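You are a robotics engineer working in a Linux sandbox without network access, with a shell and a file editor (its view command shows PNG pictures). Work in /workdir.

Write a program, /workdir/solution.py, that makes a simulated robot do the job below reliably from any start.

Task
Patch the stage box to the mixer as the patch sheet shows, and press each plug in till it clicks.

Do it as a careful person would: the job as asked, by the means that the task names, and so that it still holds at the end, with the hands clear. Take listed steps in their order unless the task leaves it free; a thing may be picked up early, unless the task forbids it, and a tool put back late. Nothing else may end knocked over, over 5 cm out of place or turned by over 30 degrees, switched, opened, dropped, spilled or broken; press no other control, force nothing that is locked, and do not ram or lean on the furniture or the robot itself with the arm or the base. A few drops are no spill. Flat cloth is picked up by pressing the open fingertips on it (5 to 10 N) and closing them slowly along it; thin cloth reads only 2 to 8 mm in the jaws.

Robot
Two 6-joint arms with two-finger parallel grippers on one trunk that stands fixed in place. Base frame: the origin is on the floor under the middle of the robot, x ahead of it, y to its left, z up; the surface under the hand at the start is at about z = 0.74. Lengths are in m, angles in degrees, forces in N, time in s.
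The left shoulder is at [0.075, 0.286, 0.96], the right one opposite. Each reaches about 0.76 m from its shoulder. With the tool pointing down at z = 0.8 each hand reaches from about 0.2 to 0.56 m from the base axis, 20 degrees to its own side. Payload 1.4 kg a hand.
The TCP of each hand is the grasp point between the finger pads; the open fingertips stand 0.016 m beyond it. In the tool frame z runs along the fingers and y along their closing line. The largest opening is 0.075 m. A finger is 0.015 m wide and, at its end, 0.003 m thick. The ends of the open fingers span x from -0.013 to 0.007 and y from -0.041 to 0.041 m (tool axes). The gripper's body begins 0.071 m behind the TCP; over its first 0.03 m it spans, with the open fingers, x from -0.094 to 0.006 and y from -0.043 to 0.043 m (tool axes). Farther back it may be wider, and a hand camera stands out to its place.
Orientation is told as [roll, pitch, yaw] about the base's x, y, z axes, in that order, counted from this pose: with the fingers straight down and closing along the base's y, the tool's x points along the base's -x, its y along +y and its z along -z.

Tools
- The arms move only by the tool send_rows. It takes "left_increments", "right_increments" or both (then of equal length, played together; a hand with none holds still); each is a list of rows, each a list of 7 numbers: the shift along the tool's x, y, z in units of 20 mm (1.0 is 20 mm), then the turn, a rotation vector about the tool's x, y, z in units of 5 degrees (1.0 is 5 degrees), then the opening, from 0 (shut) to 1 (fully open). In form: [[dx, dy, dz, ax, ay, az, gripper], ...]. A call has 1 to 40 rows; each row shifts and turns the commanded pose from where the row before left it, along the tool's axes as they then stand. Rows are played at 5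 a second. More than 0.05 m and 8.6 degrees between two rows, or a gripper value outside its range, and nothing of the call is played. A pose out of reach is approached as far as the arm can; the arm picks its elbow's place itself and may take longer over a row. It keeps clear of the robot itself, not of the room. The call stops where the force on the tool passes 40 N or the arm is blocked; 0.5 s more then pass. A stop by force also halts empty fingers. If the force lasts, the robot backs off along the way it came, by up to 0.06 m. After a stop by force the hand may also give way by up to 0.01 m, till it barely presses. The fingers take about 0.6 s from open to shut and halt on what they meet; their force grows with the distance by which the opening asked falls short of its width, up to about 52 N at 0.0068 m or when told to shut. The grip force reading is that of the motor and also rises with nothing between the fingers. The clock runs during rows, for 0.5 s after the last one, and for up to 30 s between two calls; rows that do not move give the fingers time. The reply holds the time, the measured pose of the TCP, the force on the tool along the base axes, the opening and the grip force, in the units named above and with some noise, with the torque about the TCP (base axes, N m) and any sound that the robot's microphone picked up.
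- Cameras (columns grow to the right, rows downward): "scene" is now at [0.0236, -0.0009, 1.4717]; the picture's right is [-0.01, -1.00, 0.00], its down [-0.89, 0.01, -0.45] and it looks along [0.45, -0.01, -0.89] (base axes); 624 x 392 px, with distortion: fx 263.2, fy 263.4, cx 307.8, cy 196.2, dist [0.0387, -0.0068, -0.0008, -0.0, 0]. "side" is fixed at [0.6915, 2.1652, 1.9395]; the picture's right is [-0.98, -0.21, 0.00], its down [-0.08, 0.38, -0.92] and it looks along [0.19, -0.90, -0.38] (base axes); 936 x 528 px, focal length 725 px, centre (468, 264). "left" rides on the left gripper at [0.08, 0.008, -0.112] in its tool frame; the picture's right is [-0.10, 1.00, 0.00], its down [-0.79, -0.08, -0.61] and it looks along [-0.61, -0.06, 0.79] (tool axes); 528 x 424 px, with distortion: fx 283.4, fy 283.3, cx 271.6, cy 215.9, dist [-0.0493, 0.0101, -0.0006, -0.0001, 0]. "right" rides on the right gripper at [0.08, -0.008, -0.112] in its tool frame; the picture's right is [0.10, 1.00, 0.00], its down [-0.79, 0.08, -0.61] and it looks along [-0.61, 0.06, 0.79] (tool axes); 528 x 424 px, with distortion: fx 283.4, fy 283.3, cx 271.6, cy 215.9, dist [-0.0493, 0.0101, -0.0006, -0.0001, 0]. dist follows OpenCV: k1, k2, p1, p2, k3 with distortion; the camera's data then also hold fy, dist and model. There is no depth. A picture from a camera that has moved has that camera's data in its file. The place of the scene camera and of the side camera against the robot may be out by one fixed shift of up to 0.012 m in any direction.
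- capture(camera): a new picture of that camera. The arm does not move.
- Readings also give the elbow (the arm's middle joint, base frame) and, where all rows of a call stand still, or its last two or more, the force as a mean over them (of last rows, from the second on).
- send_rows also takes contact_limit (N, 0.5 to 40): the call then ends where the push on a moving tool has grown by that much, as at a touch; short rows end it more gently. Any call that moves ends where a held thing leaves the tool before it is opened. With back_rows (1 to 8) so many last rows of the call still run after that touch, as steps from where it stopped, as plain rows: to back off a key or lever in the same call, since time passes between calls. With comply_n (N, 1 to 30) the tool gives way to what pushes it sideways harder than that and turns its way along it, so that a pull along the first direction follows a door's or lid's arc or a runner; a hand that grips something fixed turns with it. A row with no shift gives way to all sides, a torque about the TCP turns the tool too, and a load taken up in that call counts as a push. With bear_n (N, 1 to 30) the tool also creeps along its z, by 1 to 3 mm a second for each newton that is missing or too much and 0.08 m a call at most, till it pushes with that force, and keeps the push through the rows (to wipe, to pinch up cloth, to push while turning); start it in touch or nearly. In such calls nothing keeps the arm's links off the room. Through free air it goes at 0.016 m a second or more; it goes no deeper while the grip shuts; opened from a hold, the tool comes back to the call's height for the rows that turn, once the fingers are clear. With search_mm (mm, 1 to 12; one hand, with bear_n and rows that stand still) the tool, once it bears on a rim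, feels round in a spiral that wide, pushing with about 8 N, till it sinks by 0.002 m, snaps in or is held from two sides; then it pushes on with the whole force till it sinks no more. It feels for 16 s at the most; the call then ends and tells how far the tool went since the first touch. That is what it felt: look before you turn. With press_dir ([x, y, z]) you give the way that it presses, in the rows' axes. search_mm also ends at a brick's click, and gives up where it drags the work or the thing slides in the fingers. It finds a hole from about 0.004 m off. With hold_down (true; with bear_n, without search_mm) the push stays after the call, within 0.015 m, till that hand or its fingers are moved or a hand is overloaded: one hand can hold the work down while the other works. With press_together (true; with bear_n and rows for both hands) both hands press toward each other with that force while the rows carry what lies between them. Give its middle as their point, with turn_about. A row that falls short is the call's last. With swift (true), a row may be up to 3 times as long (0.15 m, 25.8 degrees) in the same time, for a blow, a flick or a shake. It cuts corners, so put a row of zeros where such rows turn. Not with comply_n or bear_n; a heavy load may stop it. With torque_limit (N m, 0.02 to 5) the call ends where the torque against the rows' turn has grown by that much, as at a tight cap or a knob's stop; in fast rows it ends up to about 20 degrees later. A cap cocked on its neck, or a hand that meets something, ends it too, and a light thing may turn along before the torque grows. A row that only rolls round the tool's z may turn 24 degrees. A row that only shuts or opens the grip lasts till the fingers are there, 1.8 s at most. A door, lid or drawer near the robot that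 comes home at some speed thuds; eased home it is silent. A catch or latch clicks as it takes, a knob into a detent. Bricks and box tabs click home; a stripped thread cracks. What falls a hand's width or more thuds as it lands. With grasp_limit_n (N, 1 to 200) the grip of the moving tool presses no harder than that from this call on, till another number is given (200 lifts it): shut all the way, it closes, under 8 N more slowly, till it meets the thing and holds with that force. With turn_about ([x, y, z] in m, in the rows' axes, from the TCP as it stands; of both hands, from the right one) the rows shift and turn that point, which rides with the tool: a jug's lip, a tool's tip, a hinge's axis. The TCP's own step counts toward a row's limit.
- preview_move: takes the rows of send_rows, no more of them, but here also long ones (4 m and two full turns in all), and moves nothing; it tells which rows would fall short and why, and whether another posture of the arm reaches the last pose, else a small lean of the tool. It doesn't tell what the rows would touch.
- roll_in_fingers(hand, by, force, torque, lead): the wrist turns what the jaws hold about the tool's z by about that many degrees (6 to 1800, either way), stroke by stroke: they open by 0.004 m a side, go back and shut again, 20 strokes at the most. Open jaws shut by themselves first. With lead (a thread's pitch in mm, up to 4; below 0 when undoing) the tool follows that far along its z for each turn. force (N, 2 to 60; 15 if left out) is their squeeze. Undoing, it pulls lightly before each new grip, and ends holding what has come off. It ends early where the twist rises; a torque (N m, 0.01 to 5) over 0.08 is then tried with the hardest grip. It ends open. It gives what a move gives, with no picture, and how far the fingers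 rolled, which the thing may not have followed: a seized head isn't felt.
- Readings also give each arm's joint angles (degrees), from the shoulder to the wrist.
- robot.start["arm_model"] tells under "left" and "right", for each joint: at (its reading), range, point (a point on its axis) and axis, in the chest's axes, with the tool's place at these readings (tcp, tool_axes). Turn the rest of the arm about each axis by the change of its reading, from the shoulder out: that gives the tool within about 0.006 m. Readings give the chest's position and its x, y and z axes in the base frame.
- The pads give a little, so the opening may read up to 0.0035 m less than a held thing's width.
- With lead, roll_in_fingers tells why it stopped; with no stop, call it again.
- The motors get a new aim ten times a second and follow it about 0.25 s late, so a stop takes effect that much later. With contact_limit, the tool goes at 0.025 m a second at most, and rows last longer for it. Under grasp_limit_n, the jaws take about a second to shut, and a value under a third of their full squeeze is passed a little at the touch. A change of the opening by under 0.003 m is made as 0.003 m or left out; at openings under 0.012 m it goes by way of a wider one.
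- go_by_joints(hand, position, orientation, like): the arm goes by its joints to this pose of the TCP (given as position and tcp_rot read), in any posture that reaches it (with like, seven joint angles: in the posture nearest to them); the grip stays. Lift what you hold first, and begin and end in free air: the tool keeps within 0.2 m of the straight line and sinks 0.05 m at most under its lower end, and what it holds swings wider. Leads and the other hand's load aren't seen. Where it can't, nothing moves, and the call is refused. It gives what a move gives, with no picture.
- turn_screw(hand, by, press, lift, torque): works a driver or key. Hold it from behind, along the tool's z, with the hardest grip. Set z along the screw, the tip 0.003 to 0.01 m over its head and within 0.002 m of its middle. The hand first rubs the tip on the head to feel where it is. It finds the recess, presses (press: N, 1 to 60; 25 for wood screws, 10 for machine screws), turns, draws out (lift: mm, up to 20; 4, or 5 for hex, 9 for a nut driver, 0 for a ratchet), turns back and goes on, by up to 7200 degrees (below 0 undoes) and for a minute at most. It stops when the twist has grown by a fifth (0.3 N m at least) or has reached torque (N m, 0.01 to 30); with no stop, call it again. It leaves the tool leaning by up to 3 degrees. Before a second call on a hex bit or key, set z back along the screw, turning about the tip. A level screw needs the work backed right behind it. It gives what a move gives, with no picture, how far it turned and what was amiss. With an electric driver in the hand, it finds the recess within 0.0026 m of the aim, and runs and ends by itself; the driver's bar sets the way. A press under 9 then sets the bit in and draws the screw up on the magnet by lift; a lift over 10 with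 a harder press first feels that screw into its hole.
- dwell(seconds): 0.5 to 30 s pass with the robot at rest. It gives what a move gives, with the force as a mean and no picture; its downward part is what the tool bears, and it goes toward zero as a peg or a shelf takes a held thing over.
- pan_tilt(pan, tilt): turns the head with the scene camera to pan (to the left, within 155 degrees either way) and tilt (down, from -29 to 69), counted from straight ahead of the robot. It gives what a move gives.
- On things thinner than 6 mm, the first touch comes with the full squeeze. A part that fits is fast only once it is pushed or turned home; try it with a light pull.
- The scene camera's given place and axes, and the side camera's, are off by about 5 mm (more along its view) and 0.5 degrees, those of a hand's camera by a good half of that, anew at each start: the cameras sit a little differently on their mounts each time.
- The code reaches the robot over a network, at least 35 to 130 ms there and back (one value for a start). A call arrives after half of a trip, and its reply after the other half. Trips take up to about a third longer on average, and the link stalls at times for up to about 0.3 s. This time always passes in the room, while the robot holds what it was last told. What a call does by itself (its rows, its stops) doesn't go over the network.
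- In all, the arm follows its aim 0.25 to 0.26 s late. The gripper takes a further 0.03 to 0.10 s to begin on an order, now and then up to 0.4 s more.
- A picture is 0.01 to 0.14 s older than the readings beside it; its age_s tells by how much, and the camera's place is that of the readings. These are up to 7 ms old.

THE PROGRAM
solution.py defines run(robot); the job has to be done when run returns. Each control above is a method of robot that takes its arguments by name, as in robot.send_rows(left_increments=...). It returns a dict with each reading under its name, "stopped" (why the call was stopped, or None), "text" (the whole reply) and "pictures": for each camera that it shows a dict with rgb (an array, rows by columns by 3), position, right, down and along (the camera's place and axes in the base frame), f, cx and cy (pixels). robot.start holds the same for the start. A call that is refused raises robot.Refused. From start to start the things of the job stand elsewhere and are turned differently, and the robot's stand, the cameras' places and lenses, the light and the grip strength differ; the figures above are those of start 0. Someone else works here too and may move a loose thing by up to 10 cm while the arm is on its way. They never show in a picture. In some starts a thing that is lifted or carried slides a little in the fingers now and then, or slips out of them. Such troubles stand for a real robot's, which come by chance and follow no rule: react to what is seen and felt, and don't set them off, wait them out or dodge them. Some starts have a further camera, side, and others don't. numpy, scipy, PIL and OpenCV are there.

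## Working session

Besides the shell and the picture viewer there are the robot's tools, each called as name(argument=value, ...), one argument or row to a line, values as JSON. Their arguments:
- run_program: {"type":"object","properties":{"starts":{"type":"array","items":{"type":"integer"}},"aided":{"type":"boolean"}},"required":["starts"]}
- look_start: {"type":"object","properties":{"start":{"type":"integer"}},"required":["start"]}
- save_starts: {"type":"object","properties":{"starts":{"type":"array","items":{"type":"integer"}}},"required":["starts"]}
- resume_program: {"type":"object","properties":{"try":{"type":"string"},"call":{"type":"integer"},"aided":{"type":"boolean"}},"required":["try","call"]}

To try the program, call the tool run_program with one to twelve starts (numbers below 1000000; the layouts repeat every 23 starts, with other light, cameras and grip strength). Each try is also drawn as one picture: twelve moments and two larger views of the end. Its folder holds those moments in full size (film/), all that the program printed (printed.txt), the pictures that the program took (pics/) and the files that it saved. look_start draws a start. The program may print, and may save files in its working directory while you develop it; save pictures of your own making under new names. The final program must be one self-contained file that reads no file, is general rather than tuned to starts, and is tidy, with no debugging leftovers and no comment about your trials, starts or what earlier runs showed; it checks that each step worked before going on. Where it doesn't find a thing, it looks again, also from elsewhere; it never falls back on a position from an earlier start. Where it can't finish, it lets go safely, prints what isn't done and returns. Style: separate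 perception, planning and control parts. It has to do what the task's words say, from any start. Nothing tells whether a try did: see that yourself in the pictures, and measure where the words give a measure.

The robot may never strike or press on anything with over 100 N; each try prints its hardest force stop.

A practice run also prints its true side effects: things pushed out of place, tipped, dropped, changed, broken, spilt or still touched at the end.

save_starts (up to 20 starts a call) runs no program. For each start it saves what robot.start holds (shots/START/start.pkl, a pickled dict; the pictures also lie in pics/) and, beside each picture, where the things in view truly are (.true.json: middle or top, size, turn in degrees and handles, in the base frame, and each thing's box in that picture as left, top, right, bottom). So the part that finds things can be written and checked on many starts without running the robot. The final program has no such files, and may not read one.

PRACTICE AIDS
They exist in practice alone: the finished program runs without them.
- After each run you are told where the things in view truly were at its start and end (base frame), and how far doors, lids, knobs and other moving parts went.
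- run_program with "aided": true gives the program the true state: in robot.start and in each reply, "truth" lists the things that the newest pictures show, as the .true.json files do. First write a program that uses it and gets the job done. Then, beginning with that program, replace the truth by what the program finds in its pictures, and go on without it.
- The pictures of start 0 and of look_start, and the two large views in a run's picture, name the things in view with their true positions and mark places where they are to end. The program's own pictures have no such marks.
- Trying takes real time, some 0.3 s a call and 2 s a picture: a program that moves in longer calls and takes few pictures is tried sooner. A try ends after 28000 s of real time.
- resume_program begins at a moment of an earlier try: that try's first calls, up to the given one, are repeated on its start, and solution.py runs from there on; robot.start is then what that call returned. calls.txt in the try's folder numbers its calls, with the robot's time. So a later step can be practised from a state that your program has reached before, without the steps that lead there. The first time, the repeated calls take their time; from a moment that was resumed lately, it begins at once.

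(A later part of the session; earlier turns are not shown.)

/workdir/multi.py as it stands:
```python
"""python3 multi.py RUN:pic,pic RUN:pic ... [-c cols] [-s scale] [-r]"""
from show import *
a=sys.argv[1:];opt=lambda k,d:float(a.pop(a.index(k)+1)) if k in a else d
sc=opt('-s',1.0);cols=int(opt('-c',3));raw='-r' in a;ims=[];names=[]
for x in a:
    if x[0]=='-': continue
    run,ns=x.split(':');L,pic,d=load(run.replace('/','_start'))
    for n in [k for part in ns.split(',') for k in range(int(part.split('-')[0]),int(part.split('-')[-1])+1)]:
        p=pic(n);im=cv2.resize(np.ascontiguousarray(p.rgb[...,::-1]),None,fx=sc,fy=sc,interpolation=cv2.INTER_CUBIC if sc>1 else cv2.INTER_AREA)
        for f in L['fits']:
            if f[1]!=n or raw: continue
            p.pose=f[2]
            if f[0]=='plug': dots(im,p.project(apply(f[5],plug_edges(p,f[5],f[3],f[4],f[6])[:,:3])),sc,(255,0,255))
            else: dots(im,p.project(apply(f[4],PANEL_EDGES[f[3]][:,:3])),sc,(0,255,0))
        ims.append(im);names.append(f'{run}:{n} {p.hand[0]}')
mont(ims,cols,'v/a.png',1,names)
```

```bash
cd /workdir && sed -n 260,370p src/65_grasps.py; grep -n -B2 -A40 "not home" runs/034_start80/log.txt | cut -c1-190 | head -90
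```

```text
        """A pose for the lead's other end, to one side of the panels: in the open, and where its cord will not drag it."""
        spots = apply(self.room.calibration.panel("stage box"), box_corners(
            np.arange(-0.2, 0, 0.02), side * np.arange(0.2, 0.4, 0.015), [PLUG_RADIUS - PANEL_HEIGHT]))
        ways = (self.socket[:3, 3] - spots)[:, :2]
        poses = lying_poses(spots, np.arctan2(ways[:, 1], ways[:, 0]))
        spines = apply(poses, PLUG_SPINE)
        costs = (ramp(np.linalg.norm(ways, axis=1), 0.26, 0.36) + ramp(self.room.gap_to_panels(spines).min(1), 0.1, 0.05)
                 + ramp(spots[:, 0], 0.45, 0.55) + 3 * ramp(gap_to_neighbours(spines, neighbours), 0.08, 0.04)
                 + 1.5 * ramp(gap_to_neighbours(spines, cords), 0.05, 0.015))
        return poses[costs.argmin()]

    def hanging_places(self, hand, held, now, places):
        """Joint angles at which the held plug's cord hangs down from each of some places; none if they are out of reach."""
        poses = np.array([frame(self.MEETINGS[:3000, :3, :3], place) @ shift(z=-TAIL - CORD_BEND) for place in places])
        hangs, joints = -poses[0, :, 2, :3], solve_joints(hand, poses @ held)[0]
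        costs = (posture_cost(hand, poses @ held).sum(0) + ramp(hangs @ held[:3, 2], 0.1, -0.4) + ramp(hangs[:, 2], 0.5, -0.2)
                 + 0.4 * separation(now, poses[0])[1])
        for k in np.argsort(costs)[:100]:
            if costs[k] < 4 and self.room.gap(Posture(hand, joints[:, k], HELD_OPENING, held)).min() > 0.025:
                return list(joints[:, k])
        return []

    def hoist(self, hand, held, now, landing):
        """Joint angles at which the whole lead hangs as high as may be, a little beyond a landing place."""
        for height in (0.7, 0.66, 0.6, 0.52):
            for joints in self.hanging_places(hand, held, now, [apply(landing, -0.1 * Z) + height * Z]):
                return joints

    def lowering(self, hand, held, now, landing):
        """Joint angles at which the hanging lead touches down, and those at which its lower end lies at a landing place."""
        places = apply(landing, np.outer((-0.02, TAIL + 0.03), Z)) + np.outer((CORD_LENGTH, CORD_LENGTH - 0.12), Z)
        return self.hanging_places(hand, held, now, places)

    def picks(self, pose, neighbours, failed):
        """Ways to pick up a plug at a pose, as (cost, hand, grasp, opening), best first. `neighbours` are points in
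        other plugs that lie about, and `failed` are grasps that did not work. Where the plug lies cramped it may be
        taken anywhere, even by its cord, to be moved aside first."""
        if stands_in(pose, self.socket):
            return sorted(((self.insertion_cost(hand, grasp) + self.whim(), hand, grasp, LEAVING_OPENING) for hand in HANDS
                           for grasp in REAR_GRASPS if self.insertion_cost(hand, grasp) < np.inf), key=lambda option: option[0])
        ranked = []
        for shapes in (PICK_SHAPES, CRAMPED_PICK_SHAPES):
            if ranked and ranked[0][0] < 5.5:
                break
            options = sorted((option for shape in shapes for option in self.picks_of_shape(pose, neighbours, *shape)),
                             key=lambda option: option[0])
            for cost, hand, grasp, opening in options:
                if cost < (ranked[0][0] - 1 if ranked else np.inf):
                    cost += sum(2.5 * np.exp(-(np.linalg.norm(grasp[:3, 3] - other[:3, 3]) / 0.01) ** 2) for other in failed)
                    cost += MOVING_ASIDE + 1 if holds_cord(grasp) else min(self.cost_to_go(hand, grasp), MOVING_ASIDE)
                    ranked = sorted(ranked + [(cost, hand, grasp, opening)], key=lambda option: option[0])
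        return ranked

    def picks_of_shape(self, pose, neighbours, along, leans, openings):
        up, lying, crossing = np.arctan2(-pose[2, 1], -pose[2, 0]), abs(pose[2, 2]) < 0.3, apply(pose, along * Z)
        room_below = crossing[2] - self.room.ground(crossing) - 1.0 * MM
        leans, tilts = (a.ravel() * DEG for a in np.meshgrid(np.outer(leans, (1, -1)), (0, 13, -13, 25, -25) if lying
                                                              else (0, 30, -30, 60, -60, 90, -90)))
        grasps = np.array([grasp_pose(along, lean, up + tilt, np.clip(room_below - 0.012 * abs(np.sin(tilt)), 5 * MM, 0.01))
                           for lean, tilt in zip(leans, tilts)])
        tools = np.stack([pose @ grasps, pose @ grasps @ shift(z=-0.022), pose @ grasps @ shift(z=-BACK_OFF),
                          shift(z=0.06) @ pose @ grasps])
        for hand in HANDS:
            joints, margins = solve_joints(hand, tools)
            usable = np.flatnonzero(margins.min(0) > 4 * DEG)
            if len(usable):
                crowding = np.array([self.crowding(Posture(hand, joints[:3, usable].reshape(-1, 6), opening * MM), neighbours)
                                     .reshape(3, -1).max(0) + 0.4 * rank ** 2 for rank, opening in enumerate(openings)])
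                costs = (crowding.min(0) + ramp(margins[:, usable].min(0), 15 * DEG, 4 * DEG)
                         + np.abs(tilts[usable]) * (3 if lying else 0.5) + 1.5 * ramp(np.abs(leans[usable]), 110 * DEG, 160 * DEG))
                for k, cost, rank in zip(usable, costs, crowding.argmin(0)):
                    yield cost + self.whim(), hand, grasps[k], openings[rank] * MM

    def crowding(self, posture, neighbours):
        """The cost of how near an arm, down at the table, comes to other things."""
        gap = np.minimum(self.room.gap(posture), self.room.height(posture, tips=False))
        to_plugs = posture.gap_to_points(neighbours, PLUG_RADIUS) if len(neighbours) else 1
        cost = ramp(gap, 0.01, 1 * MM) + ramp(gap, 0, -2 * MM) + np.minimum(1.5 * ramp(to_plugs, 5 * MM, 1 * MM), 14)
        return np.where(gap > -7 * MM, cost, np.inf)

    def way_aside(self, pose, neighbours):
        """A level shift that takes a plug to a nearby open place on the table."""
        ways = (np.arange(0.04, 0.3, 0.02)[:, None, None] * ring(np.arange(24) * 15 * DEG)).reshape(-1, 3)
        spines = apply(pose, PLUG_SPINE) * (1, 1, 0) + (self.room.calibration.table() + PLUG_RADIUS) * Z + ways[:, None]
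        costs = (4 * np.linalg.norm(ways, axis=1) + 3 * ramp(self.room.gap_to_panels(spines).min(1), 0.07, 0.03)
                 + ramp(self.leash.length - np.linalg.norm(spines[:, -1] - self.leash.point, axis=1), 0.07, 0.02)
                 + 5 * ramp(np.abs(apply(inverse(self.room.calibration.panel("mixer")), spines)[..., 0] + 0.04).max(1), 0.09, 0.13)
                 + 2 * ramp(gap_to_neighbours(spines, neighbours), 0.06, 0.03))
        return ways[costs.argmin()]

    def resting_place(self, hand, held, now, neighbours):
        """A pose beside the mixer at which the plug can be let go, lying or with its nose on the table."""
        count, table = 3000, self.room.calibration.table()
        slopes = self.random.uniform(0, 75 * DEG, count)
        spots = self.random.uniform((-0.1, 0.21, 0), (0.05, 0.33, 0), (count, 3))
        spots[::2, 1] *= -1
        spots = apply(self.room.calibration.panel("mixer"), spots)
        spots[:, 2] = table + 3 * MM + PLUG_RADIUS * np.cos(slopes) + 0.045 * np.sin(slopes)
        poses = (lying_poses(spots, self.random.uniform(-np.pi, np.pi, count), slopes)
                 @ frame(turn_about(Z, self.random.normal(-np.arctan2(held[1, 2], held[0, 2]), 25 * DEG, count))))
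        joints, margins = solve_joints(hand, np.stack([poses @ held, poses @ held @ shift(z=-BACK_OFF)]))
        distance, angle = separation(now, poses)
        costs = self.leash_cost(poses) + ramp(margins.min(0), 20 * DEG, 5 * DEG) + slopes + 3 * distance + 0.2 * angle
        costs += ramp(gap_to_neighbours(spots[:, None], neighbours), 0.07, 0.04)
        for k in [k for k in np.argsort(costs) if margins[:, k].min() > 4 * DEG][:600]:
            if self.crowding(Posture(hand, joints[:, k], LEAVING_OPENING), neighbours).max() < 1:
                return poses[k]
        raise Trouble("no place to put the plug down")


751- pic187 right fit blue female share 0.59 n14 sc1.8 fr0.29 st1 [  0.6  -0.1   1.4   0.7   1.  140.4] BAD
752- look_into_sockets {'green female plug': np.float64(0.5), 'blue female plug': np.float64(2.6), 'orange female plug': np.float64(0.6), 'yellow female plug': np.float64(0.3), 'red female p
753: !! blue female plug: not home in its socket
754-> pick blue female plug call1333 t1630 cpu116
755- > locate blue female plug call1333 t1630 cpu116
756-  pic188 stage box share 0.97 n167/172 [-0.9  0.6 -1.2  0.3  0.  -0. ]
757-  pic188 left fit blue female share 0.93 n72 sc2.5 fr0.19 st1 [-0.   0.1  2.5  1.2  0.6  3.4] 
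758-     sight [ 0.3 -0.5  2.4] [2.9 2. ]
759-  pic189 stage box share 0.98 n121/123 [-0.5  0.8 -0.6  0.1 -0.1 -0. ]
760-  pic189 right fit blue female share 0.78 n22 sc2.2 fr0.14 st0 [ 0.7 -0.6  3.5  1.6 -0.4  0. ] 
761-     sight [ 0.5 -1.5  3.5] [2.8 2.3]
762-  pic190 stage box share 0.98 n205/209 [ 0.5  1.7 -1.5  0.2  0.   0.1]
763-  pic190 left fit blue female share 0.86 n64 sc3.4 fr0.20 st1 [-0.5 -0.   2.2  1.6  1.3  0.6] 
764-     sight [ 0.3 -0.9  2.1] [2.5 2. ]
765-  pic191 stage box share 0.98 n185/189 [ 0.7 -0.4 -0.3 -0.1  0.2 -0.1]
766-  pic191 right fit blue female share 0.93 n26 sc2.4 fr0.15 st0 [-0.2 -0.3  5.4  1.7 -1.8 -0. ] 
767-     sight [-1.1 -1.3  5.4] [4.3 2.4]
768-  pic192 stage box share 0.96 n192/200 [-0.3  1.7 -2.   0.4  0.1 -0. ]
769-  pic192 left fit blue female share 0.88 n46 sc1.9 fr0.18 st1 [-0.7 -0.1  3.7  0.1  0.5 -5.9] 
770-     sight [-0.4 -0.2  3.7] [3.7 2.4]
771-  pic193 stage box share 0.95 n168/177 [ 0.2  0.2 -0.9 -0.9 -0.7  0.1]
772-  pic193 right fit blue female share 0.80 n11 sc1.9 fr0.32 st0 [ 0.9 -0.1  1.9  0.3 -0.4  0. ] 
773-     sight [ 0.7 -0.3  1.9] [1.7 4. ]
774-  look_into_sockets {'blue female plug': np.float64(2.5)}
775- picks ['3.6 right R36 b45 f0 o32', '4.7 left R36 b45 f-15 o32']
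776- pic194 right fit blue female share 0.85 n62 sc3.5 fr0.15 st1 [-4.6  0.4  3.9  1.6  0.9  0.2] 
777- settle [-1.  -0.5 -0.9  0.1 -0.1 -0. ]
778- pic195 right fit blue female share 0.91 n66 sc3.2 fr0.18 st1 [ 1.5 -2.  -0.6  0.3 -2.  -0.5] 
779- follow lag [-4.4  2.3 10.7] F [-4.8 -0.8  3.4]
780- follow lag [-1.9  3.2  8.6] F [-13.2  -7.5   5.2]
781- follow lag [0.7 2.9 9.6] F [-3.3 -0.6  5.6]
782- settle [-7.5  3.1 -6.1 -0.5 -0.8  0.1]
783- pic196 right fit blue female share 0.91 n59 sc3.2 fr0.19 st1 [ 2.6  1.1 -0.8 -1.4  3.1 -0.3] 
784- study_grasp right R41 b49 f2 w18.0
785-> insert blue female plug call1361 t1694 cpu118
786- pic197 right fit blue female share 0.92 n60 sc3.2 fr0.16 st1 [ 0.8  0.  -0.8 -0.3  2.4  0. ] 
787- study_grasp right R42 b51 f2 w18.0
788- pic197 stage box share 0.50 n89/180 [ 1.3 -1.2 -1.6  0.2  0.1 -0. ]
789- pic197 stage box share 0.13 n20/154 [-9.6 -0.2  4.   0.5 -0.1  0.4]
790- sight_socket tip [-0.5  0.1 -6.6] tilt [-0.6  3.2 -0.5] F [-4.1 -1.   5.2]
791- > drive_home blue female plug call1362 t1694 cpu119
792-  press 10N [ 0.2  0.6  1.3 -0.2  0.2  0.1]
793-  #1364 right {} t1698 F [-3.8 -1.  18.1] w 0.018   []
```

```bash
cd /workdir && cat src/70_control.py; ls runs | tail -45 | tr '\n' ' '
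```

```text
# ======================================================================================================================
# Control
# ======================================================================================================================

ROW_UNITS = np.r_[[20 * MM] * 3, [5 * DEG] * 3]
JOINT_FRICTION = np.array([0.16, 0.3, 0.14, 0.18, 0.22, 0.16]) * DEG
PLUG_WIDTHS = (15 * MM, 22 * MM)


class Arms:
    """Moves the arms and takes their pictures. Joints and poses are the true ones, as far as the calibration knows.

    The robot takes steps from its last commanded pose, so that pose (the aim) is kept track of. Each joint's aim leads
    its goal by what friction will hold it back. A lag is the shift and the turn by which a tool was last held off its way.
    """

    def __init__(self, robot, calibration):
        self.robot, self.calibration, self.reading = robot, calibration, robot.start
        self.aims = {hand: self._read_pose(hand) for hand in HANDS}
        self.leads = {hand: np.zeros(6) for hand in HANDS}
        self.grips = {hand: FULL_OPENING for hand in HANDS}
        self.lags = {hand: np.zeros((2, 3)) for hand in HANDS}
        self.clicked = self.popped = False

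    def _read_pose(self, hand):
        return frame(tool_rotation(*self.reading[f"{hand}_tcp_rot"]), self.reading[f"{hand}_position"])

    def _read_joints(self, hand):
        return solve_joints(hand, self._read_pose(hand))[0]

    def joints(self, hand):
        return self.calibration.true_joints(hand, self._read_joints(hand))

    def tool(self, hand):
        return forward(hand, self.joints(hand))

    def opening(self, hand):
        return max(self.reading[f"{hand}_gripper_width"], 0.0)

    def force(self, hand):
        return np.array(self.reading[f"{hand}_contact_force"])

    def holds_plug(self, hand):
        return self.grips[hand] == 0 and PLUG_WIDTHS[0] < self.opening(hand) < PLUG_WIDTHS[1]

    def heard(self, *sounds):
        lines = [line for line in self.reading["text"].splitlines() if line.startswith("heard")]
        return any(sound in line for line in lines for sound in sounds)

    def overview(self):
        return Picture(self.robot.capture(camera="scene")["pictures"]["scene"])

    def picture(self, hand):
        """A picture by a hand, with the camera, the grippers and the panels where the calibration puts them."""
        picture, other = Picture(self.robot.capture(camera=hand)["pictures"][hand]), OTHER[hand]
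        picture.hand, picture.read = hand, solve_joints(hand, picture.pose @ inverse(CAMERA_MOUNT[hand]))[0]
        picture.tool = forward(hand, self.calibration.true_joints(hand, picture.read))
        picture.pose, picture.panels = picture.tool @ self.calibration.mount(hand), self.calibration.panels()
        picture.grippers = [(hand, picture.tool, self.opening(hand)), (other, self.tool(other), self.opening(other))]
        return picture

    def _send(self, hand, aims, **options):
        """Leads the aim through some poses and rests on the last. Returns whether the call ran to its end."""
        poses = [self.aims[hand]]
        for aim in aims:
            distance, angle = separation(poses[-1], aim)
            poses += list(straight_path(poses[-1], aim, 1 + int(max(distance / 0.048, angle / (8.3 * DEG)))))
        steps = step_between(np.array(poses), np.array(poses[1:] + poses[-1:]))
        rows = [[*map(float, step / ROW_UNITS), self.grips[hand] / FULL_OPENING] for step in steps]
        try:
            self.reading = self.robot.send_rows(**{f"{hand}_increments": rows}, **options)
        except self.robot.Refused as refusal:
            raise Trouble(f"the {hand} arm refused a move: {refusal}") from refusal
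        self.aims[hand], self.popped = poses[-1], self.popped or self.heard("pop")
        self.clicked = self.heard("snap", "click") or self.clicked and not self.heard("pop")
        if self.reading["stopped"]:
            self._take_up_aim(hand)
        return not self.reading["stopped"]

    def _take_up_aim(self, hand):
        self.aims[hand] = forward(hand, self._read_joints(hand) + self.leads[hand])

    def grip(self, hand, opening):
        """Sets the fingers; 0 shuts them with their full force."""
        if opening != self.grips[hand]:
            self.grips[hand] = opening
            self._send(hand, [self.aims[hand]] * 2)

    def relax(self, hand):
        """Makes the pose at which the arm stands its aim, so that it no longer pulls or pushes."""
        with suppress(self.robot.Refused):
            self.reading = self.robot.go_by_joints(hand=hand, position=self.reading[f"{hand}_position"],
                                                   orientation=self.reading[f"{hand}_tcp_rot"],
                                                   like=self.reading[f"{hand}_joint angles"])
        self._take_up_aim(hand)

    def follow(self, hand, path, pace=1.0, stride=30, leeway=15 * MM, **options):
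        """Goes along closely spaced joint angles, checking after each stride of rows while a plug is held or they run low.
        Returns whether the arm got to their end; where it is held back by more than the leeway, it gives way."""
        read = np.vstack([self._read_joints(hand), self.calibration.read_joints(hand, path)])
        distance, angle = separation(*(forward(hand, part) for part in (read[:-1], read[1:])))
        progress = np.r_[0, np.cumsum(np.maximum(distance / 0.032, angle / (6 * DEG)))] / pace
        marks = np.linspace(0, progress[-1], int(progress[-1]) + 2)
        read = np.stack([np.interp(marks, progress, column) for column in read.T], 1)
        made_up = np.zeros((2, 3))
        while len(read) > 1:
            wary = (stride == 1 or any(map(self.holds_plug, HANDS))) | (forward(hand, read[1:])[:, 2, 3] < self.calibration.table() + 0.2)
            rows = min(np.searchsorted(np.cumsum(wary), stride) + 1, 30)
            part, read, aims = read[:rows + 1], read[rows:], [self.aims[hand]]
            for before, joints in zip(part, part[1:]):
                self.leads[hand] = np.clip(self.leads[hand] + 3 * (joints - before), -JOINT_FRICTION, JOINT_FRICTION)
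                aims.append(forward(hand, joints + self.leads[hand]))
            if not self._send(hand, aims[1:], **options):
                return False
            goal = forward(hand, part[-1])
            miss = step_between(goal, self._read_pose(hand))
            self.lags[hand] = made_up + miss.reshape(2, 3) @ goal[:3, :3].T
            if np.linalg.norm(self.lags[hand][0]) > leeway:
                self._send(hand, aims[-2:-5:-1])
                self.relax(hand)
                return False
            self.aims[hand] = aims[-1] @ step_pose(0.35 * miss)
            made_up += 0.35 * (self.lags[hand] - made_up)
        return True

    def travel(self, hand, corners, stride):
        """Goes through joint angles; with a plug in the hand slowly, as its cord may catch. Returns whether it got there."""
        corners = [self.joints(hand), *corners]
        path = np.vstack([joint_line(a, b, DEG) for a, b in zip(corners, corners[1:])])
        return self.follow(hand, path, 0.7 if self.holds_plug(hand) else 1, stride, 18 * MM)

    def move(self, hand, goal, pace=0.5, **options):
        """Takes the tool straight to a pose, or as far as it reaches. Returns whether it got there."""
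        path, margins = solve_joints(hand, straight_path(self.tool(hand), goal, 20))
        reached = np.cumprod(margins > min(0, margins[0] - 0.2 * DEG)).astype(bool)
        return reached.any() and self.follow(hand, path[reached], pace, **options) and reached.all()

    def settle(self, hand, goal, tolerance, point=np.zeros(3), way=Z, tries=5):
        """Goes to a pose and corrects till a point of the tool is that near its place across the given way."""
        for _ in range(tries):
            if not self.move(hand, goal):
                raise Trouble(f"the {hand} hand did not get to its place")
            miss = apply(inverse(goal) @ self.tool(hand), point) - point
            if np.linalg.norm(np.cross(miss, way)) < tolerance and abs(miss @ way) < 2 * tolerance:
                break

    def push(self, hand, aim):
        """Leads the aim to joint angles, as read, that the arm is not expected to get to. Returns whether no stop came."""
        self.leads[hand] = np.zeros(6)
        aims = forward(hand, joint_line(solve_joints(hand, self.aims[hand])[0], aim, 1.5 * DEG))
        return self._send(hand, aims[::-1 - len(aims) // 30][::-1])
034_start75 034_start76 034_start79 034_start80 034_start85 035_start100 035_start101 035_start104 035_start106 035_start108 035_start82 035_start84 035_start86 035_start87 035_start88 035_start89 035_start96 036_start104 037_start104 038_start100 039_start82 040_start103 040_start107 040_start110 040_start123 040_start124 040_start127 040_start131 040_start90 040_start92 040_start94 040_start97 040_start99 041_start102 041_start105 041_start109 041_start111 041_start112 041_start117 041_start133 041_start154 041_start91 041_start93 041_start95 041_start98 
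```

```bash
cd /workdir && sed -n 793,880p runs/034_start80/log.txt | grep -v "sight \[" | cut -c1-200; echo ------; grep -n "not home\|look_into_sockets\|heard\|!!" runs/035_start82/log.txt | cut -c1-260 | tail -40
```

```text
  #1364 right {} t1698 F [-3.8 -1.  18.1] w 0.018   []
  press 14N [-1.3 -0.5 -0.4 -0.3  0.3  0.1]
  #1365 right {} t1699 F [-6.5 -2.3 21.1] w 0.018   []
  press 18N [-2.3 -1.1 -1.6 -0.6  0.7  0.2]
  #1366 right {} t1701 F [-6.4 -1.8 24.1] w 0.018   []
  press 22N [ -6.2  -3.9 -10.   -1.4   1.7   0.2]
  #1367 right {} t1702 F [-5.5 -2.5 28.2] w 0.018   []
  press 26N [ -6.9  -4.5 -11.1  -1.5   2.    0.3]
  #1368 right {} t1704 F [-5.3 -4.2  0.4] w 0.018 STOP stopped in row 4 (right hand): the arm was blocked; the commanded pose is now the measured one ['stopped in row 4 (right hand): the arm was block
  press 30N [ 1.6  1.1  4.4  0.1 -0.9 -0.1]
  #1369 right {} t1709 F [-12.   -6.1   7.8] w 0.018 STOP stopped in row 19 (right hand): the arm was blocked; the commanded pose is now the measured one ['stopped in row 19 (right hand): the arm was 
  press 34N [-4.4  2.2  1.1  1.1 -0.8  0.2]
  #1370 right {} t1714 F [-13.7  -7.8   7.9] w 0.018 STOP stopped in row 23 (right hand): the arm was blocked; the commanded pose is now the measured one ['stopped in row 23 (right hand): the arm was 
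  press 38N [-3.7  2.5  0.7  1.4 -1.1  0.2]
  press 0N [-2.5  1.   2.4  0.2  0.2  0. ]
  pic198 right fit blue female share 0.90 n56 sc3.2 fr0.27 st1 [ 0.9 -0.4  1.  -0.4 -0.8 -0.7] 
  study_grasp right R41 b50 f3 w18.0
  pic198 stage box share 0.58 n73/127 [ 0.7 -1.  -0.5 -0.   0.1 -0.4]
  pic198 stage box share 0.14 n16/115 [-8.8 -0.2  5.1  0.7 -1.4  1. ]
  sight_socket tip [-1.3 -0.1 -8.2] tilt [ 0.  -0.7 -0.3] F [-3.4 -1.9  0.3]
> inspect () call1395 t1740 cpu119
 pic199 mixer share 0.99 n265/267 [ 0.7  0.4  1.1 -0.1 -0.2  0.1]
 pic199 left fit orange male share 0.97 n57 sc3.3 fr0.27 st1 [-0.4 -0.1 -0.6  0.9  1.4  3.1] 
 pic199 left fit red male share 0.93 n68 sc3.9 fr0.27 st1 [-0.2  0.  -0.9  0.6  1.6 -0.8] 
 pic199 left fit yellow male share 0.95 n42 sc3.2 fr0.26 st0 [ 1.5  0.7  1.9  0.4 -0.4  0. ] 
 pic199 left fit blue male share 0.91 n67 sc3.6 fr0.21 st1 [ 0.1 -0.1 -0.1  0.4  0.7  0.8] 
 pic199 left fit green male share 0.91 n67 sc3.9 fr0.29 st1 [ 0.2 -0.1 -0.7  0.6  3.7 -0.2] 
 pic200 mixer share 0.99 n253/255 [-0.5  0.7  0.1  0.1 -0.1  0. ]
 pic200 right fit orange male share 0.88 n65 sc3.9 fr0.15 st1 [ 0.1 -0.1 -1.7 -2.1  1.7  2.2] 
 pic200 right fit red male share 0.95 n62 sc3.3 fr0.25 st1 [-0.2  0.1 -0.8 -1.1  1.  -0.5] 
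 pic200 right fit yellow male share 0.86 n62 sc4.0 fr0.25 st1 [ 0.7  0.2 -1.3 -0.8  3.3  2.9] 
 pic200 right fit blue male share 0.88 n39 sc2.9 fr0.27 st1 [ 0.1 -0.3  1.3  0.9  0.4 -4.7] 
 pic200 right fit green male share 0.98 n59 sc2.9 fr0.32 st1 [-0.3  0.1 -0.1 -1.2  3.5  1. ] 
 pic201 mixer share 1.00 n262/263 [ 0.4 -1.7  2.1 -0.5 -0.1  0. ]
 pic201 left fit yellow male share 0.94 n67 sc3.9 fr0.28 st1 [ 0.2 -0.1 -0.2  1.3  3.5  3.4] 
 pic202 mixer share 1.00 n282/282 [ 0.7 -0.6  0.   0.  -0.3 -0. ]
 pic202 right fit yellow male share 0.88 n64 sc3.8 fr0.22 st1 [ 0.3  0.2  0.1 -0.1  3.2  3.9] 
 look_into_sockets {'orange male plug': np.float64(0.1), 'red male plug': np.float64(-0.2), 'yellow male plug': np.float64(1.2), 'blue male plug': np.float64(0.5), 'green male plug': np.float64(0.5)}
 pic203 stage box share 0.96 n172/180 [ 0.   0.8 -1.3  0.1 -0.1  0. ]
 pic203 left fit green female share 0.97 n46 sc2.9 fr0.24 st1 [ 0.2  0.2  1.2 -1.  -1.   2.9] 
 pic203 left fit orange female share 0.88 n37 sc3.0 fr0.28 st0 [ 1.2  0.6  1.2  0.1 -2.1 -0. ] 
 pic203 left fit yellow female share 0.75 n19 sc1.6 fr0.23 st0 [ 0.3  0.3 -7.6  0.  -0.2 -0. ] BAD
 pic203 left fit red female share 0.92 n72 sc4.0 fr0.18 st1 [ 0.  -0.1 -0.6  1.   1.1  0.5] 
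 pic203 left fit blue female share 0.88 n64 sc3.0 fr0.16 st1 [0.  0.4 0.6 1.4 4.2 0.8] 
 pic204 stage box share 0.94 n136/145 [-0.5  1.3 -1.5 -0.  -0.3  0.1]
 pic204 right fit green female share 0.89 n70 sc4.0 fr0.15 st1 [ 0.1 -0.1 -1.4 -2.1  1.3 -2.4] 
 pic204 right fit orange female share 0.75 n59 sc1.4 fr0.23 st1 [ 0.6  0.2 -1.9 -0.6  1.  -1.4] 
 pic204 right fit yellow female share 0.97 n59 sc3.2 fr0.16 st1 [-0.  -0.2  0.2 -0.1  1.  -1. ] 
 pic204 right fit red female share 0.91 n19 sc2.2 fr0.24 st0 [ 0.1  0.   0.8  0.4  0.9 -0. ] 
 pic204 right fit blue female share 0.95 n42 sc2.3 fr0.19 st1 [-0.4 -0.   0.8 -0.8  6.   1.1] 
 pic205 stage box share 0.95 n194/205 [ 1.   1.7  0.3 -0.1  0.1  0.2]
 pic205 left fit yellow female share 0.82 n52 sc2.5 fr0.62 st1 [-0.2 -0.1  3.   0.6 -4.5  0.3] 
 pic206 stage box share 0.97 n169/174 [ 0.6 -0.6 -0.6 -0.1 -0.  -0.1]
 pic206 right fit yellow female share 0.87 n65 sc3.7 fr0.20 st1 [-0.4 -0.1 -0.4  0.2  2.2  0.7] 
 look_into_sockets {'green female plug': np.float64(0.5), 'orange female plug': np.float64(0.4), 'red female plug': np.float64(0.4), 'blue female plug': np.float64(1.1), 'yellow female plug': np.float
> withdraw () call1419 t1799 cpu124
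!! All leads are patched as the sheet shows.
!! SEATED 10
------
95:   #142 left {} t196 F [-0.1 -0.5 16.3] w 0.018   ['heard: snap']
155:   #240 right {} t304 F [ 1.1  1.8 14.5] w 0.018   ['heard: snap']
218:   #346 right {} t423 F [ 1.4  0.6 14.1] w 0.018   ['heard: snap']
273:   #439 right {} t530 F [ 1.1  2.  12.9] w 0.0182   ['heard: snap']
340:   #562 right {} t667 F [-0.3 -0.2 18.7] w 0.018   ['heard: snap']
362:!! yellow female plug: the right arm was held up on its way
403:!! red female plug: the stage box is not where it was
443:   #757 left {} t882 F [-0.2  0.1 19.5] w 0.018   ['heard: snap']
500:   #864 left {} t1003 F [-1.4  1.5 19.9] w 0.0185   ['heard: snap']
559:   #960 right {} t1111 F [ 1.4  0.6 15.1] w 0.0185   ['heard: snap']
603:!! blue male plug: the left arm was held up on its way
669:   #1248 right {} t1417 F [-2.1  0.4 17.8] w 0.0182   ['heard: snap']
786:   #1452 right {} t1644 F [ 1.5  3.4 23.6] w 0.0187   ['heard: snap']
821: look_into_sockets {'orange male plug': np.float64(1.3), 'red male plug': np.float64(0.0), 'yellow male plug': np.float64(0.7), 'blue male plug': np.float64(-0.0), 'green male plug': np.float64(0.5)}
863: look_into_sockets {'green female plug': np.float64(-0.0), 'blue female plug': np.float64(7.1), 'orange female plug': np.float64(2.6), 'yellow female plug': np.float64(0.0), 'red female plug': np.float64(0.2)}
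864: !! blue female plug: not home in its socket
865: !! orange female plug: not home in its socket
886:  look_into_sockets {'orange female plug': np.float64(2.5)}
906:  look_into_sockets {'blue female plug': np.float64(6.5)}
908:!! blue female plug: the left hand cannot reach its place
915:  look_into_sockets {'blue female plug': np.float64(-3.5)}
944: look_into_sockets {'orange male plug': np.float64(1.3), 'red male plug': np.float64(0.3), 'yellow male plug': np.float64(0.7), 'blue male plug': np.float64(-0.1), 'green male plug': np.float64(0.2)}
986: look_into_sockets {'green female plug': np.float64(0.0), 'yellow female plug': np.float64(0.0), 'red female plug': np.float64(-0.0), 'orange female plug': np.float64(2.4), 'blue female plug': np.float64(7.0)}
987: !! blue female plug: not home in its socket
1007:  look_into_sockets {'blue female plug': np.float64(6.9)}
1009:!! blue female plug: the left hand cannot reach its place
1030:  look_into_sockets {'blue female plug': np.float64(6.9)}
1032:!! blue female plug: the left hand cannot reach its place
1053:  look_into_sockets {'blue female plug': np.float64(6.7)}
1055:!! blue female plug: the left hand cannot reach its place
1075:  look_into_sockets {'blue female plug': np.float64(7.0)}
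1078:!! blue female plug: the blue female plug is no longer where it was
1098:  look_into_sockets {'blue female plug': np.float64(6.7)}
1101:!! blue female plug: the blue female plug is no longer where it was
1117:!! TIME UP
1118:!! SEATED 9 yF1 bF6 bM1 rF1
```

```bash
cd /workdir && ls runs/041_start109 runs/041_start109/film; sed -n 1,130p src/60_space.py
```

```text
runs/041_start109:
calls.txt
film
film.png
log.pkl
log.txt
pics
printed.txt
solution.py

runs/041_start109/film:
00_0s.png
01_49s.png
02_124s.png
03_199s.png
04_307s.png
05_457s.png
06_691s.png
07_811s.png
08_997s.png
09_1227s.png
10_1676s.png
11_1878s.png
# ======================================================================================================================
# Planning: free space and routes
# ======================================================================================================================

ROBOT_BODY = [Solid(box_corners((-0.3, 0.166), (-0.5, 0.5), (0.78, 0.862))),
              Solid(box_corners((-0.3, 0.12), (-0.42, 0.42), (0.86, 1.02))),
              Solid(box_corners((-0.3, 0.07), (-0.1, 0.1), (0.5, 1.6)))]
KNOBS = box_corners((-52 * MM, -77 * MM, -107 * MM, -122 * MM, -137 * MM), SOCKET_Y, (-1 * MM,))
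PLUG_SPINE = np.linspace(-5 * MM, TAIL - 5 * MM, 6)[:, None] * Z
GRIPPER_HOOKS = np.array([(0, 0, 0), (0.09, 0, -0.11), (-0.09, 0, -0.08)])
CORD_LENGTH, CORD_BEND = 0.42, 0.1
HELD_OPENING = 19 * MM
JOINT_STIFFNESS = np.array([80, 80, 80, 10, 10, 10])
PARKING = {hand: solve_joints(hand, frame(tool_rotation(0, -10, 0), (0.27, 0.4 * SIDE[hand], 1.02)))[0] for hand in HANDS}

# The point to which a held plug's cord leads, and how far from there the plug's tail may be taken.
Leash = namedtuple("Leash", "point length")


def ramp(value, good, bad):
    """0 at a good value and better, 1 at a bad one, and growing as a square."""
    return np.maximum((value - good) / (bad - good), 0) ** 2


@lru_cache(maxsize=None)
def gripper_points(hand, millimetres):
    return np.vstack([solid.points for solid in gripper_solids(hand, millimetres)])


class Posture:
    """An arm at many joint angles (n x 6): points on its gripper, and balls that stand for its links and its load."""

    def __init__(self, hand, joints, opening, grasp=None):
        self.hand, self.joints, self.opening = hand, np.atleast_2d(joints), opening
        self.tool, links = arm_links(hand, self.joints)
        self.points = apply(self.tool, gripper_points(hand, round(opening / MM)))
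        _, elbow, root, end, wrist = np.moveaxis(links, 1, 0)
        self.balls = np.stack([elbow, wrist] + [root + share * (end - root) for share in np.linspace(0, 1, 7)], 1)
        self.radii = np.array([0.045, 0.042] + [0.04] * 7)
        self.load = self.balls[:, :0] if grasp is None else apply(self.tool @ inverse(grasp), PLUG_SPINE)
        self.balls = np.concatenate([self.balls, self.load], 1)
        self.radii = np.r_[self.radii, [PLUG_RADIUS] * self.load.shape[1]]

    def gap_to_points(self, points, radii=0.0):
        return (gripper_gap(self.hand, self.opening, apply(inverse(self.tool), points)) - radii).min(-1)

    def gap_to_arm(self, other):
        apart = np.linalg.norm(self.balls[:, :, None] - other.balls[:, None], axis=-1) - self.radii[:, None] - other.radii
        gaps = [apart.min((1, 2))]
        near = np.linalg.norm(self.tool[:, :3, 3] - other.tool[:, :3, 3], axis=-1).min() < 0.42
        for a, b in ((self, other), (other, self)):
            gaps += [a.gap_to_points(b.balls, b.radii)] + ([a.gap_to_points(b.points)] if near else [])
        return np.min(np.broadcast_arrays(*gaps), 0)


class Room:
    """What stands in the arms' way: the table, the panels, the sheet, the plugs that are in and the robot's trunk."""

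    def __init__(self, calibration):
        self.calibration = calibration
        self.sheet = Solid(box_corners((0.56, 0.9), (-0.4, 0.3), (0.7, 1.08)))
        self.seated = []

    def keep_off_sheet(self, pose=None):
        """Takes the sheet for a tent at a pose, or for one that fills the space behind the stage box."""
        if pose is None:
            wedge = [(x + 0.3 * z, y, z) for x in (0.075, 0.3) for y in (-0.3, 0.3) for z in (-0.05, 0.28)]
            self.sheet = Solid(apply(self.calibration.panel("stage box"), wedge))
        else:
            face = apply(pose, box_corners(SHEET_X, SHEET_Y, [5 * MM]))
            self.sheet = Solid(np.vstack([face, face + 0.3 * X]))

    def admits_panel(self, pose):
        """Whether a panel at a pose would stand flat on the table, clear of the sheet."""
        rise = pose[2, 3] - PANEL_HEIGHT - self.calibration.table()
        return abs(rise) < 0.01 and pose[2, 2] > np.cos(4 * DEG) and self.sheet.gap(pose[:3, 3]) > 0.015

    def gap(self, posture):
        """The arm's distance from everything but the table. The robot keeps off its own body by its joints as read."""
        as_read = forward(posture.hand, self.calibration.read_joints(posture.hand, posture.joints))
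        solids = [(posture.tool @ inverse(as_read), solid) for solid in ROBOT_BODY] + [(np.eye(4), self.sheet)]
        solids += [(pose, PANEL_SOLIDS[name]) for name, pose in self.calibration.panels().items()]
        gaps = []
        for pose, solid in solids:
            gaps.append(solid.gap(apply(inverse(pose), posture.points)).min(1))
            gaps.append((solid.gap(apply(inverse(pose), posture.balls)) - posture.radii).min(1))
        bumps = [apply(plug.socket(self.calibration), PLUG_SPINE) for plug in self.seated]
        bumps += [apply(self.calibration.panel("mixer"), KNOBS)] if "mixer" in self.calibration.place_of else []
        if bumps:
            bumps = np.vstack(bumps)
            gaps.append(posture.gap_to_points(bumps, PLUG_RADIUS))
            gaps.append((np.linalg.norm(posture.balls[:, :, None] - bumps, axis=-1).min(2) - posture.radii).min(1) - PLUG_RADIUS)
        return np.min(gaps, 0)

    def gap_to_cords(self, points):
        """Roughly how far points are from the cords that rise from seated plugs and arch between them."""
        cords = [np.full(3, np.inf)]
        for plug in self.seated:
            start, end = (apply(end.socket(self.calibration), TAIL * Z) for end in (plug, plug.partner))
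            shares = (0, 0.15, 0.3, 0.45) if plug.partner in self.seated else (0,)
            cords += [start] + [start + 0.04 * Z + share * (end - start) for share in shares]
        return np.linalg.norm(points[..., None, :] - cords, axis=-1).min(-1)

    def gap_to_panels(self, points):
        gaps = [PANEL_SOLIDS[name].gap(apply(inverse(pose), points)) for name, pose in self.calibration.panels().items()]
        return np.min(gaps, 0, initial=np.inf)

    def ground(self, points):
        """The height of what lies under points."""
        table = self.calibration.table()
        return table + PANEL_HEIGHT * (self.gap_to_panels(points * (1, 1, 0) + (table + 0.02) * Z) < 0)

    def height(self, posture, tips=True):
        """The arm's height over the table, with or without its fingertips."""
        counted = tips | (gripper_points(posture.hand, round(posture.opening / MM))[:, 2] < -20 * MM)
        lowest = np.minimum(posture.points[:, counted, 2].min(1), (posture.balls[..., 2] - posture.radii).min(1))
        return lowest - self.calibration.table()

    def depth_in_arches(self, tools):
        """How deep a gripper at each of some poses is in the space that the cord of a patched lead can reach."""
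        points, depth = apply(tools, GRIPPER_HOOKS), 0.0
        for plug in self.seated:
            if plug.kind == "male" and plug.partner in self.seated:
                way = sum(np.linalg.norm(points - apply(end.socket(self.calibration), TAIL * Z), axis=-1) for end in (plug, plug.partner))
                depth = np.maximum(depth, (CORD_LENGTH - 0.02 - way.min(1)) / 2)
        return depth

    def depth_in_cords(self, posture):
        """How deep the gripper is in the space in which cords lie and arch."""
        depth, points = 0.05 - self.height(posture), np.concatenate([posture.points, posture.load], 1)
```

```bash
cd /workdir && python3 multi.py 034/80:188,189,194,195,196,198 -s 0.8 -c 3 && cat src/12_gripper.py
```

```text
class Solid:
    """A convex solid: its bounding planes, and points on its edges."""

    def __init__(self, corners, spacing=0.02):
        corners = np.asarray(corners, float)
        hull = ConvexHull(corners)
        self.planes = np.unique(hull.equations.round(5), axis=0)
        touching = np.abs(corners @ self.planes[:, :3].T + self.planes[:, 3]) < 1e-4
        lines = [(a, b) for i, a in enumerate(corners) for j, b in enumerate(corners[:i])
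                 if (touching[i] & touching[j]).sum() >= 2]
        self.points = np.vstack([corners] + [np.linspace(a, b, 2 + int(np.linalg.norm(b - a) / spacing))[1:-1]
                                             for a, b in lines])

    def gap(self, points):
        """A lower bound on the distance of points from the solid, negative inside."""
        return (points @ self.planes[:, :3].T + self.planes[:, 3]).max(-1)

    def hides(self, eyes, points, margin):
        """Whether the solid, grown by a margin, lies between eyes and points."""
        normals, offsets = self.planes[:, :3].T, self.planes[:, 3]
        return passes_through(eyes @ normals + offsets - margin, (points - eyes) @ normals, -1)


def passes_through(starts, rates, axis):
    """Whether lines get inside all of some planes, given how far outside each they start and how much that changes."""
    crossings = -starts / np.where(np.abs(rates) < 1e-9, 1e-9, rates)
    return np.where(rates < 0, crossings, 0).max(axis, initial=0) < np.where(rates >= 0, crossings, 1).min(axis, initial=1)


def box_corners(x, y, z):
    return np.array([(a, b, c) for a in x for b in y for c in z], float)


FULL_OPENING = 75 * MM
FINGERTIP = 16 * MM
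CAMERA_MOUNT = {"left": step_pose([0.08018, 0.00765, -0.11135, -0.49633, -0.54757, 1.60148]),
                "right": step_pose([0.08079, -0.00806, -0.11138, -0.53319, -0.48375, 1.41534])}
FINGER_SECTIONS = [((-4, 7), (0, 2.5), (16,)), ((-29, 7), (0.5, 7.5), (-12,)), ((-61, 7), (2, 22), (-47,)),
                   ((-86, 7), (3, 24), (-66,))]


@lru_cache(maxsize=None)
def gripper_solids(hand, millimetres):
    """Fingers, body and camera of a gripper in its tool frame, for an opening in whole millimetres."""
    sections = [box_corners(*section) + millimetres / 2 * Y for section in FINGER_SECTIONS]
    parts = [np.vstack(part) * (1, side, 1) for side in (-1, 1) for part in (sections[:2], sections[1:])]
    parts += [box_corners((-94, 7), (-50, 50), (-86, -64)), box_corners((-80, -8), (-36, 36), (-160, -86))]
    solids = [Solid(part * MM, 0.012 if k in (0, 2) else 0.02) for k, part in enumerate(parts)]
    camera = apply(CAMERA_MOUNT[hand], box_corners((-14, 14), (-14, 14), (-26, 2)) * MM)
    stalk = box_corners((-10, 80), (-5, 5), (-128, -116)) * MM + 8 * MM * SIDE[hand] * Y
    return solids + [Solid(stalk), Solid(camera)]


def gripper_gap(hand, opening, points):
    """How far points, given in the tool frame, are from the gripper."""
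    return np.min([solid.gap(points) for solid in gripper_solids(hand, round(opening / MM))], 0)


@lru_cache(maxsize=None)
def gripper_planes(hand, millimetres):
    """The planes of a gripper's solids in one array; those with fewer planes repeat some."""
    solids = gripper_solids(hand, millimetres)
    return np.array([np.resize(solid.planes, (max(len(solid.planes) for solid in solids), 4)) for solid in solids])


def gripper_hides(hand, opening, eye, points, margin):
    """Whether the gripper, grown by a margin, lies between the eye and each point; all in the tool frame."""
    planes = gripper_planes(hand, round(opening / MM))
    start = planes[..., :3] @ eye + planes[..., 3] - margin
    apart = start.max(1) > 14 * MM
    return passes_through(start[apart, :, None], planes[apart, :, :3] @ (points - eye).T, 1).any(0)
```

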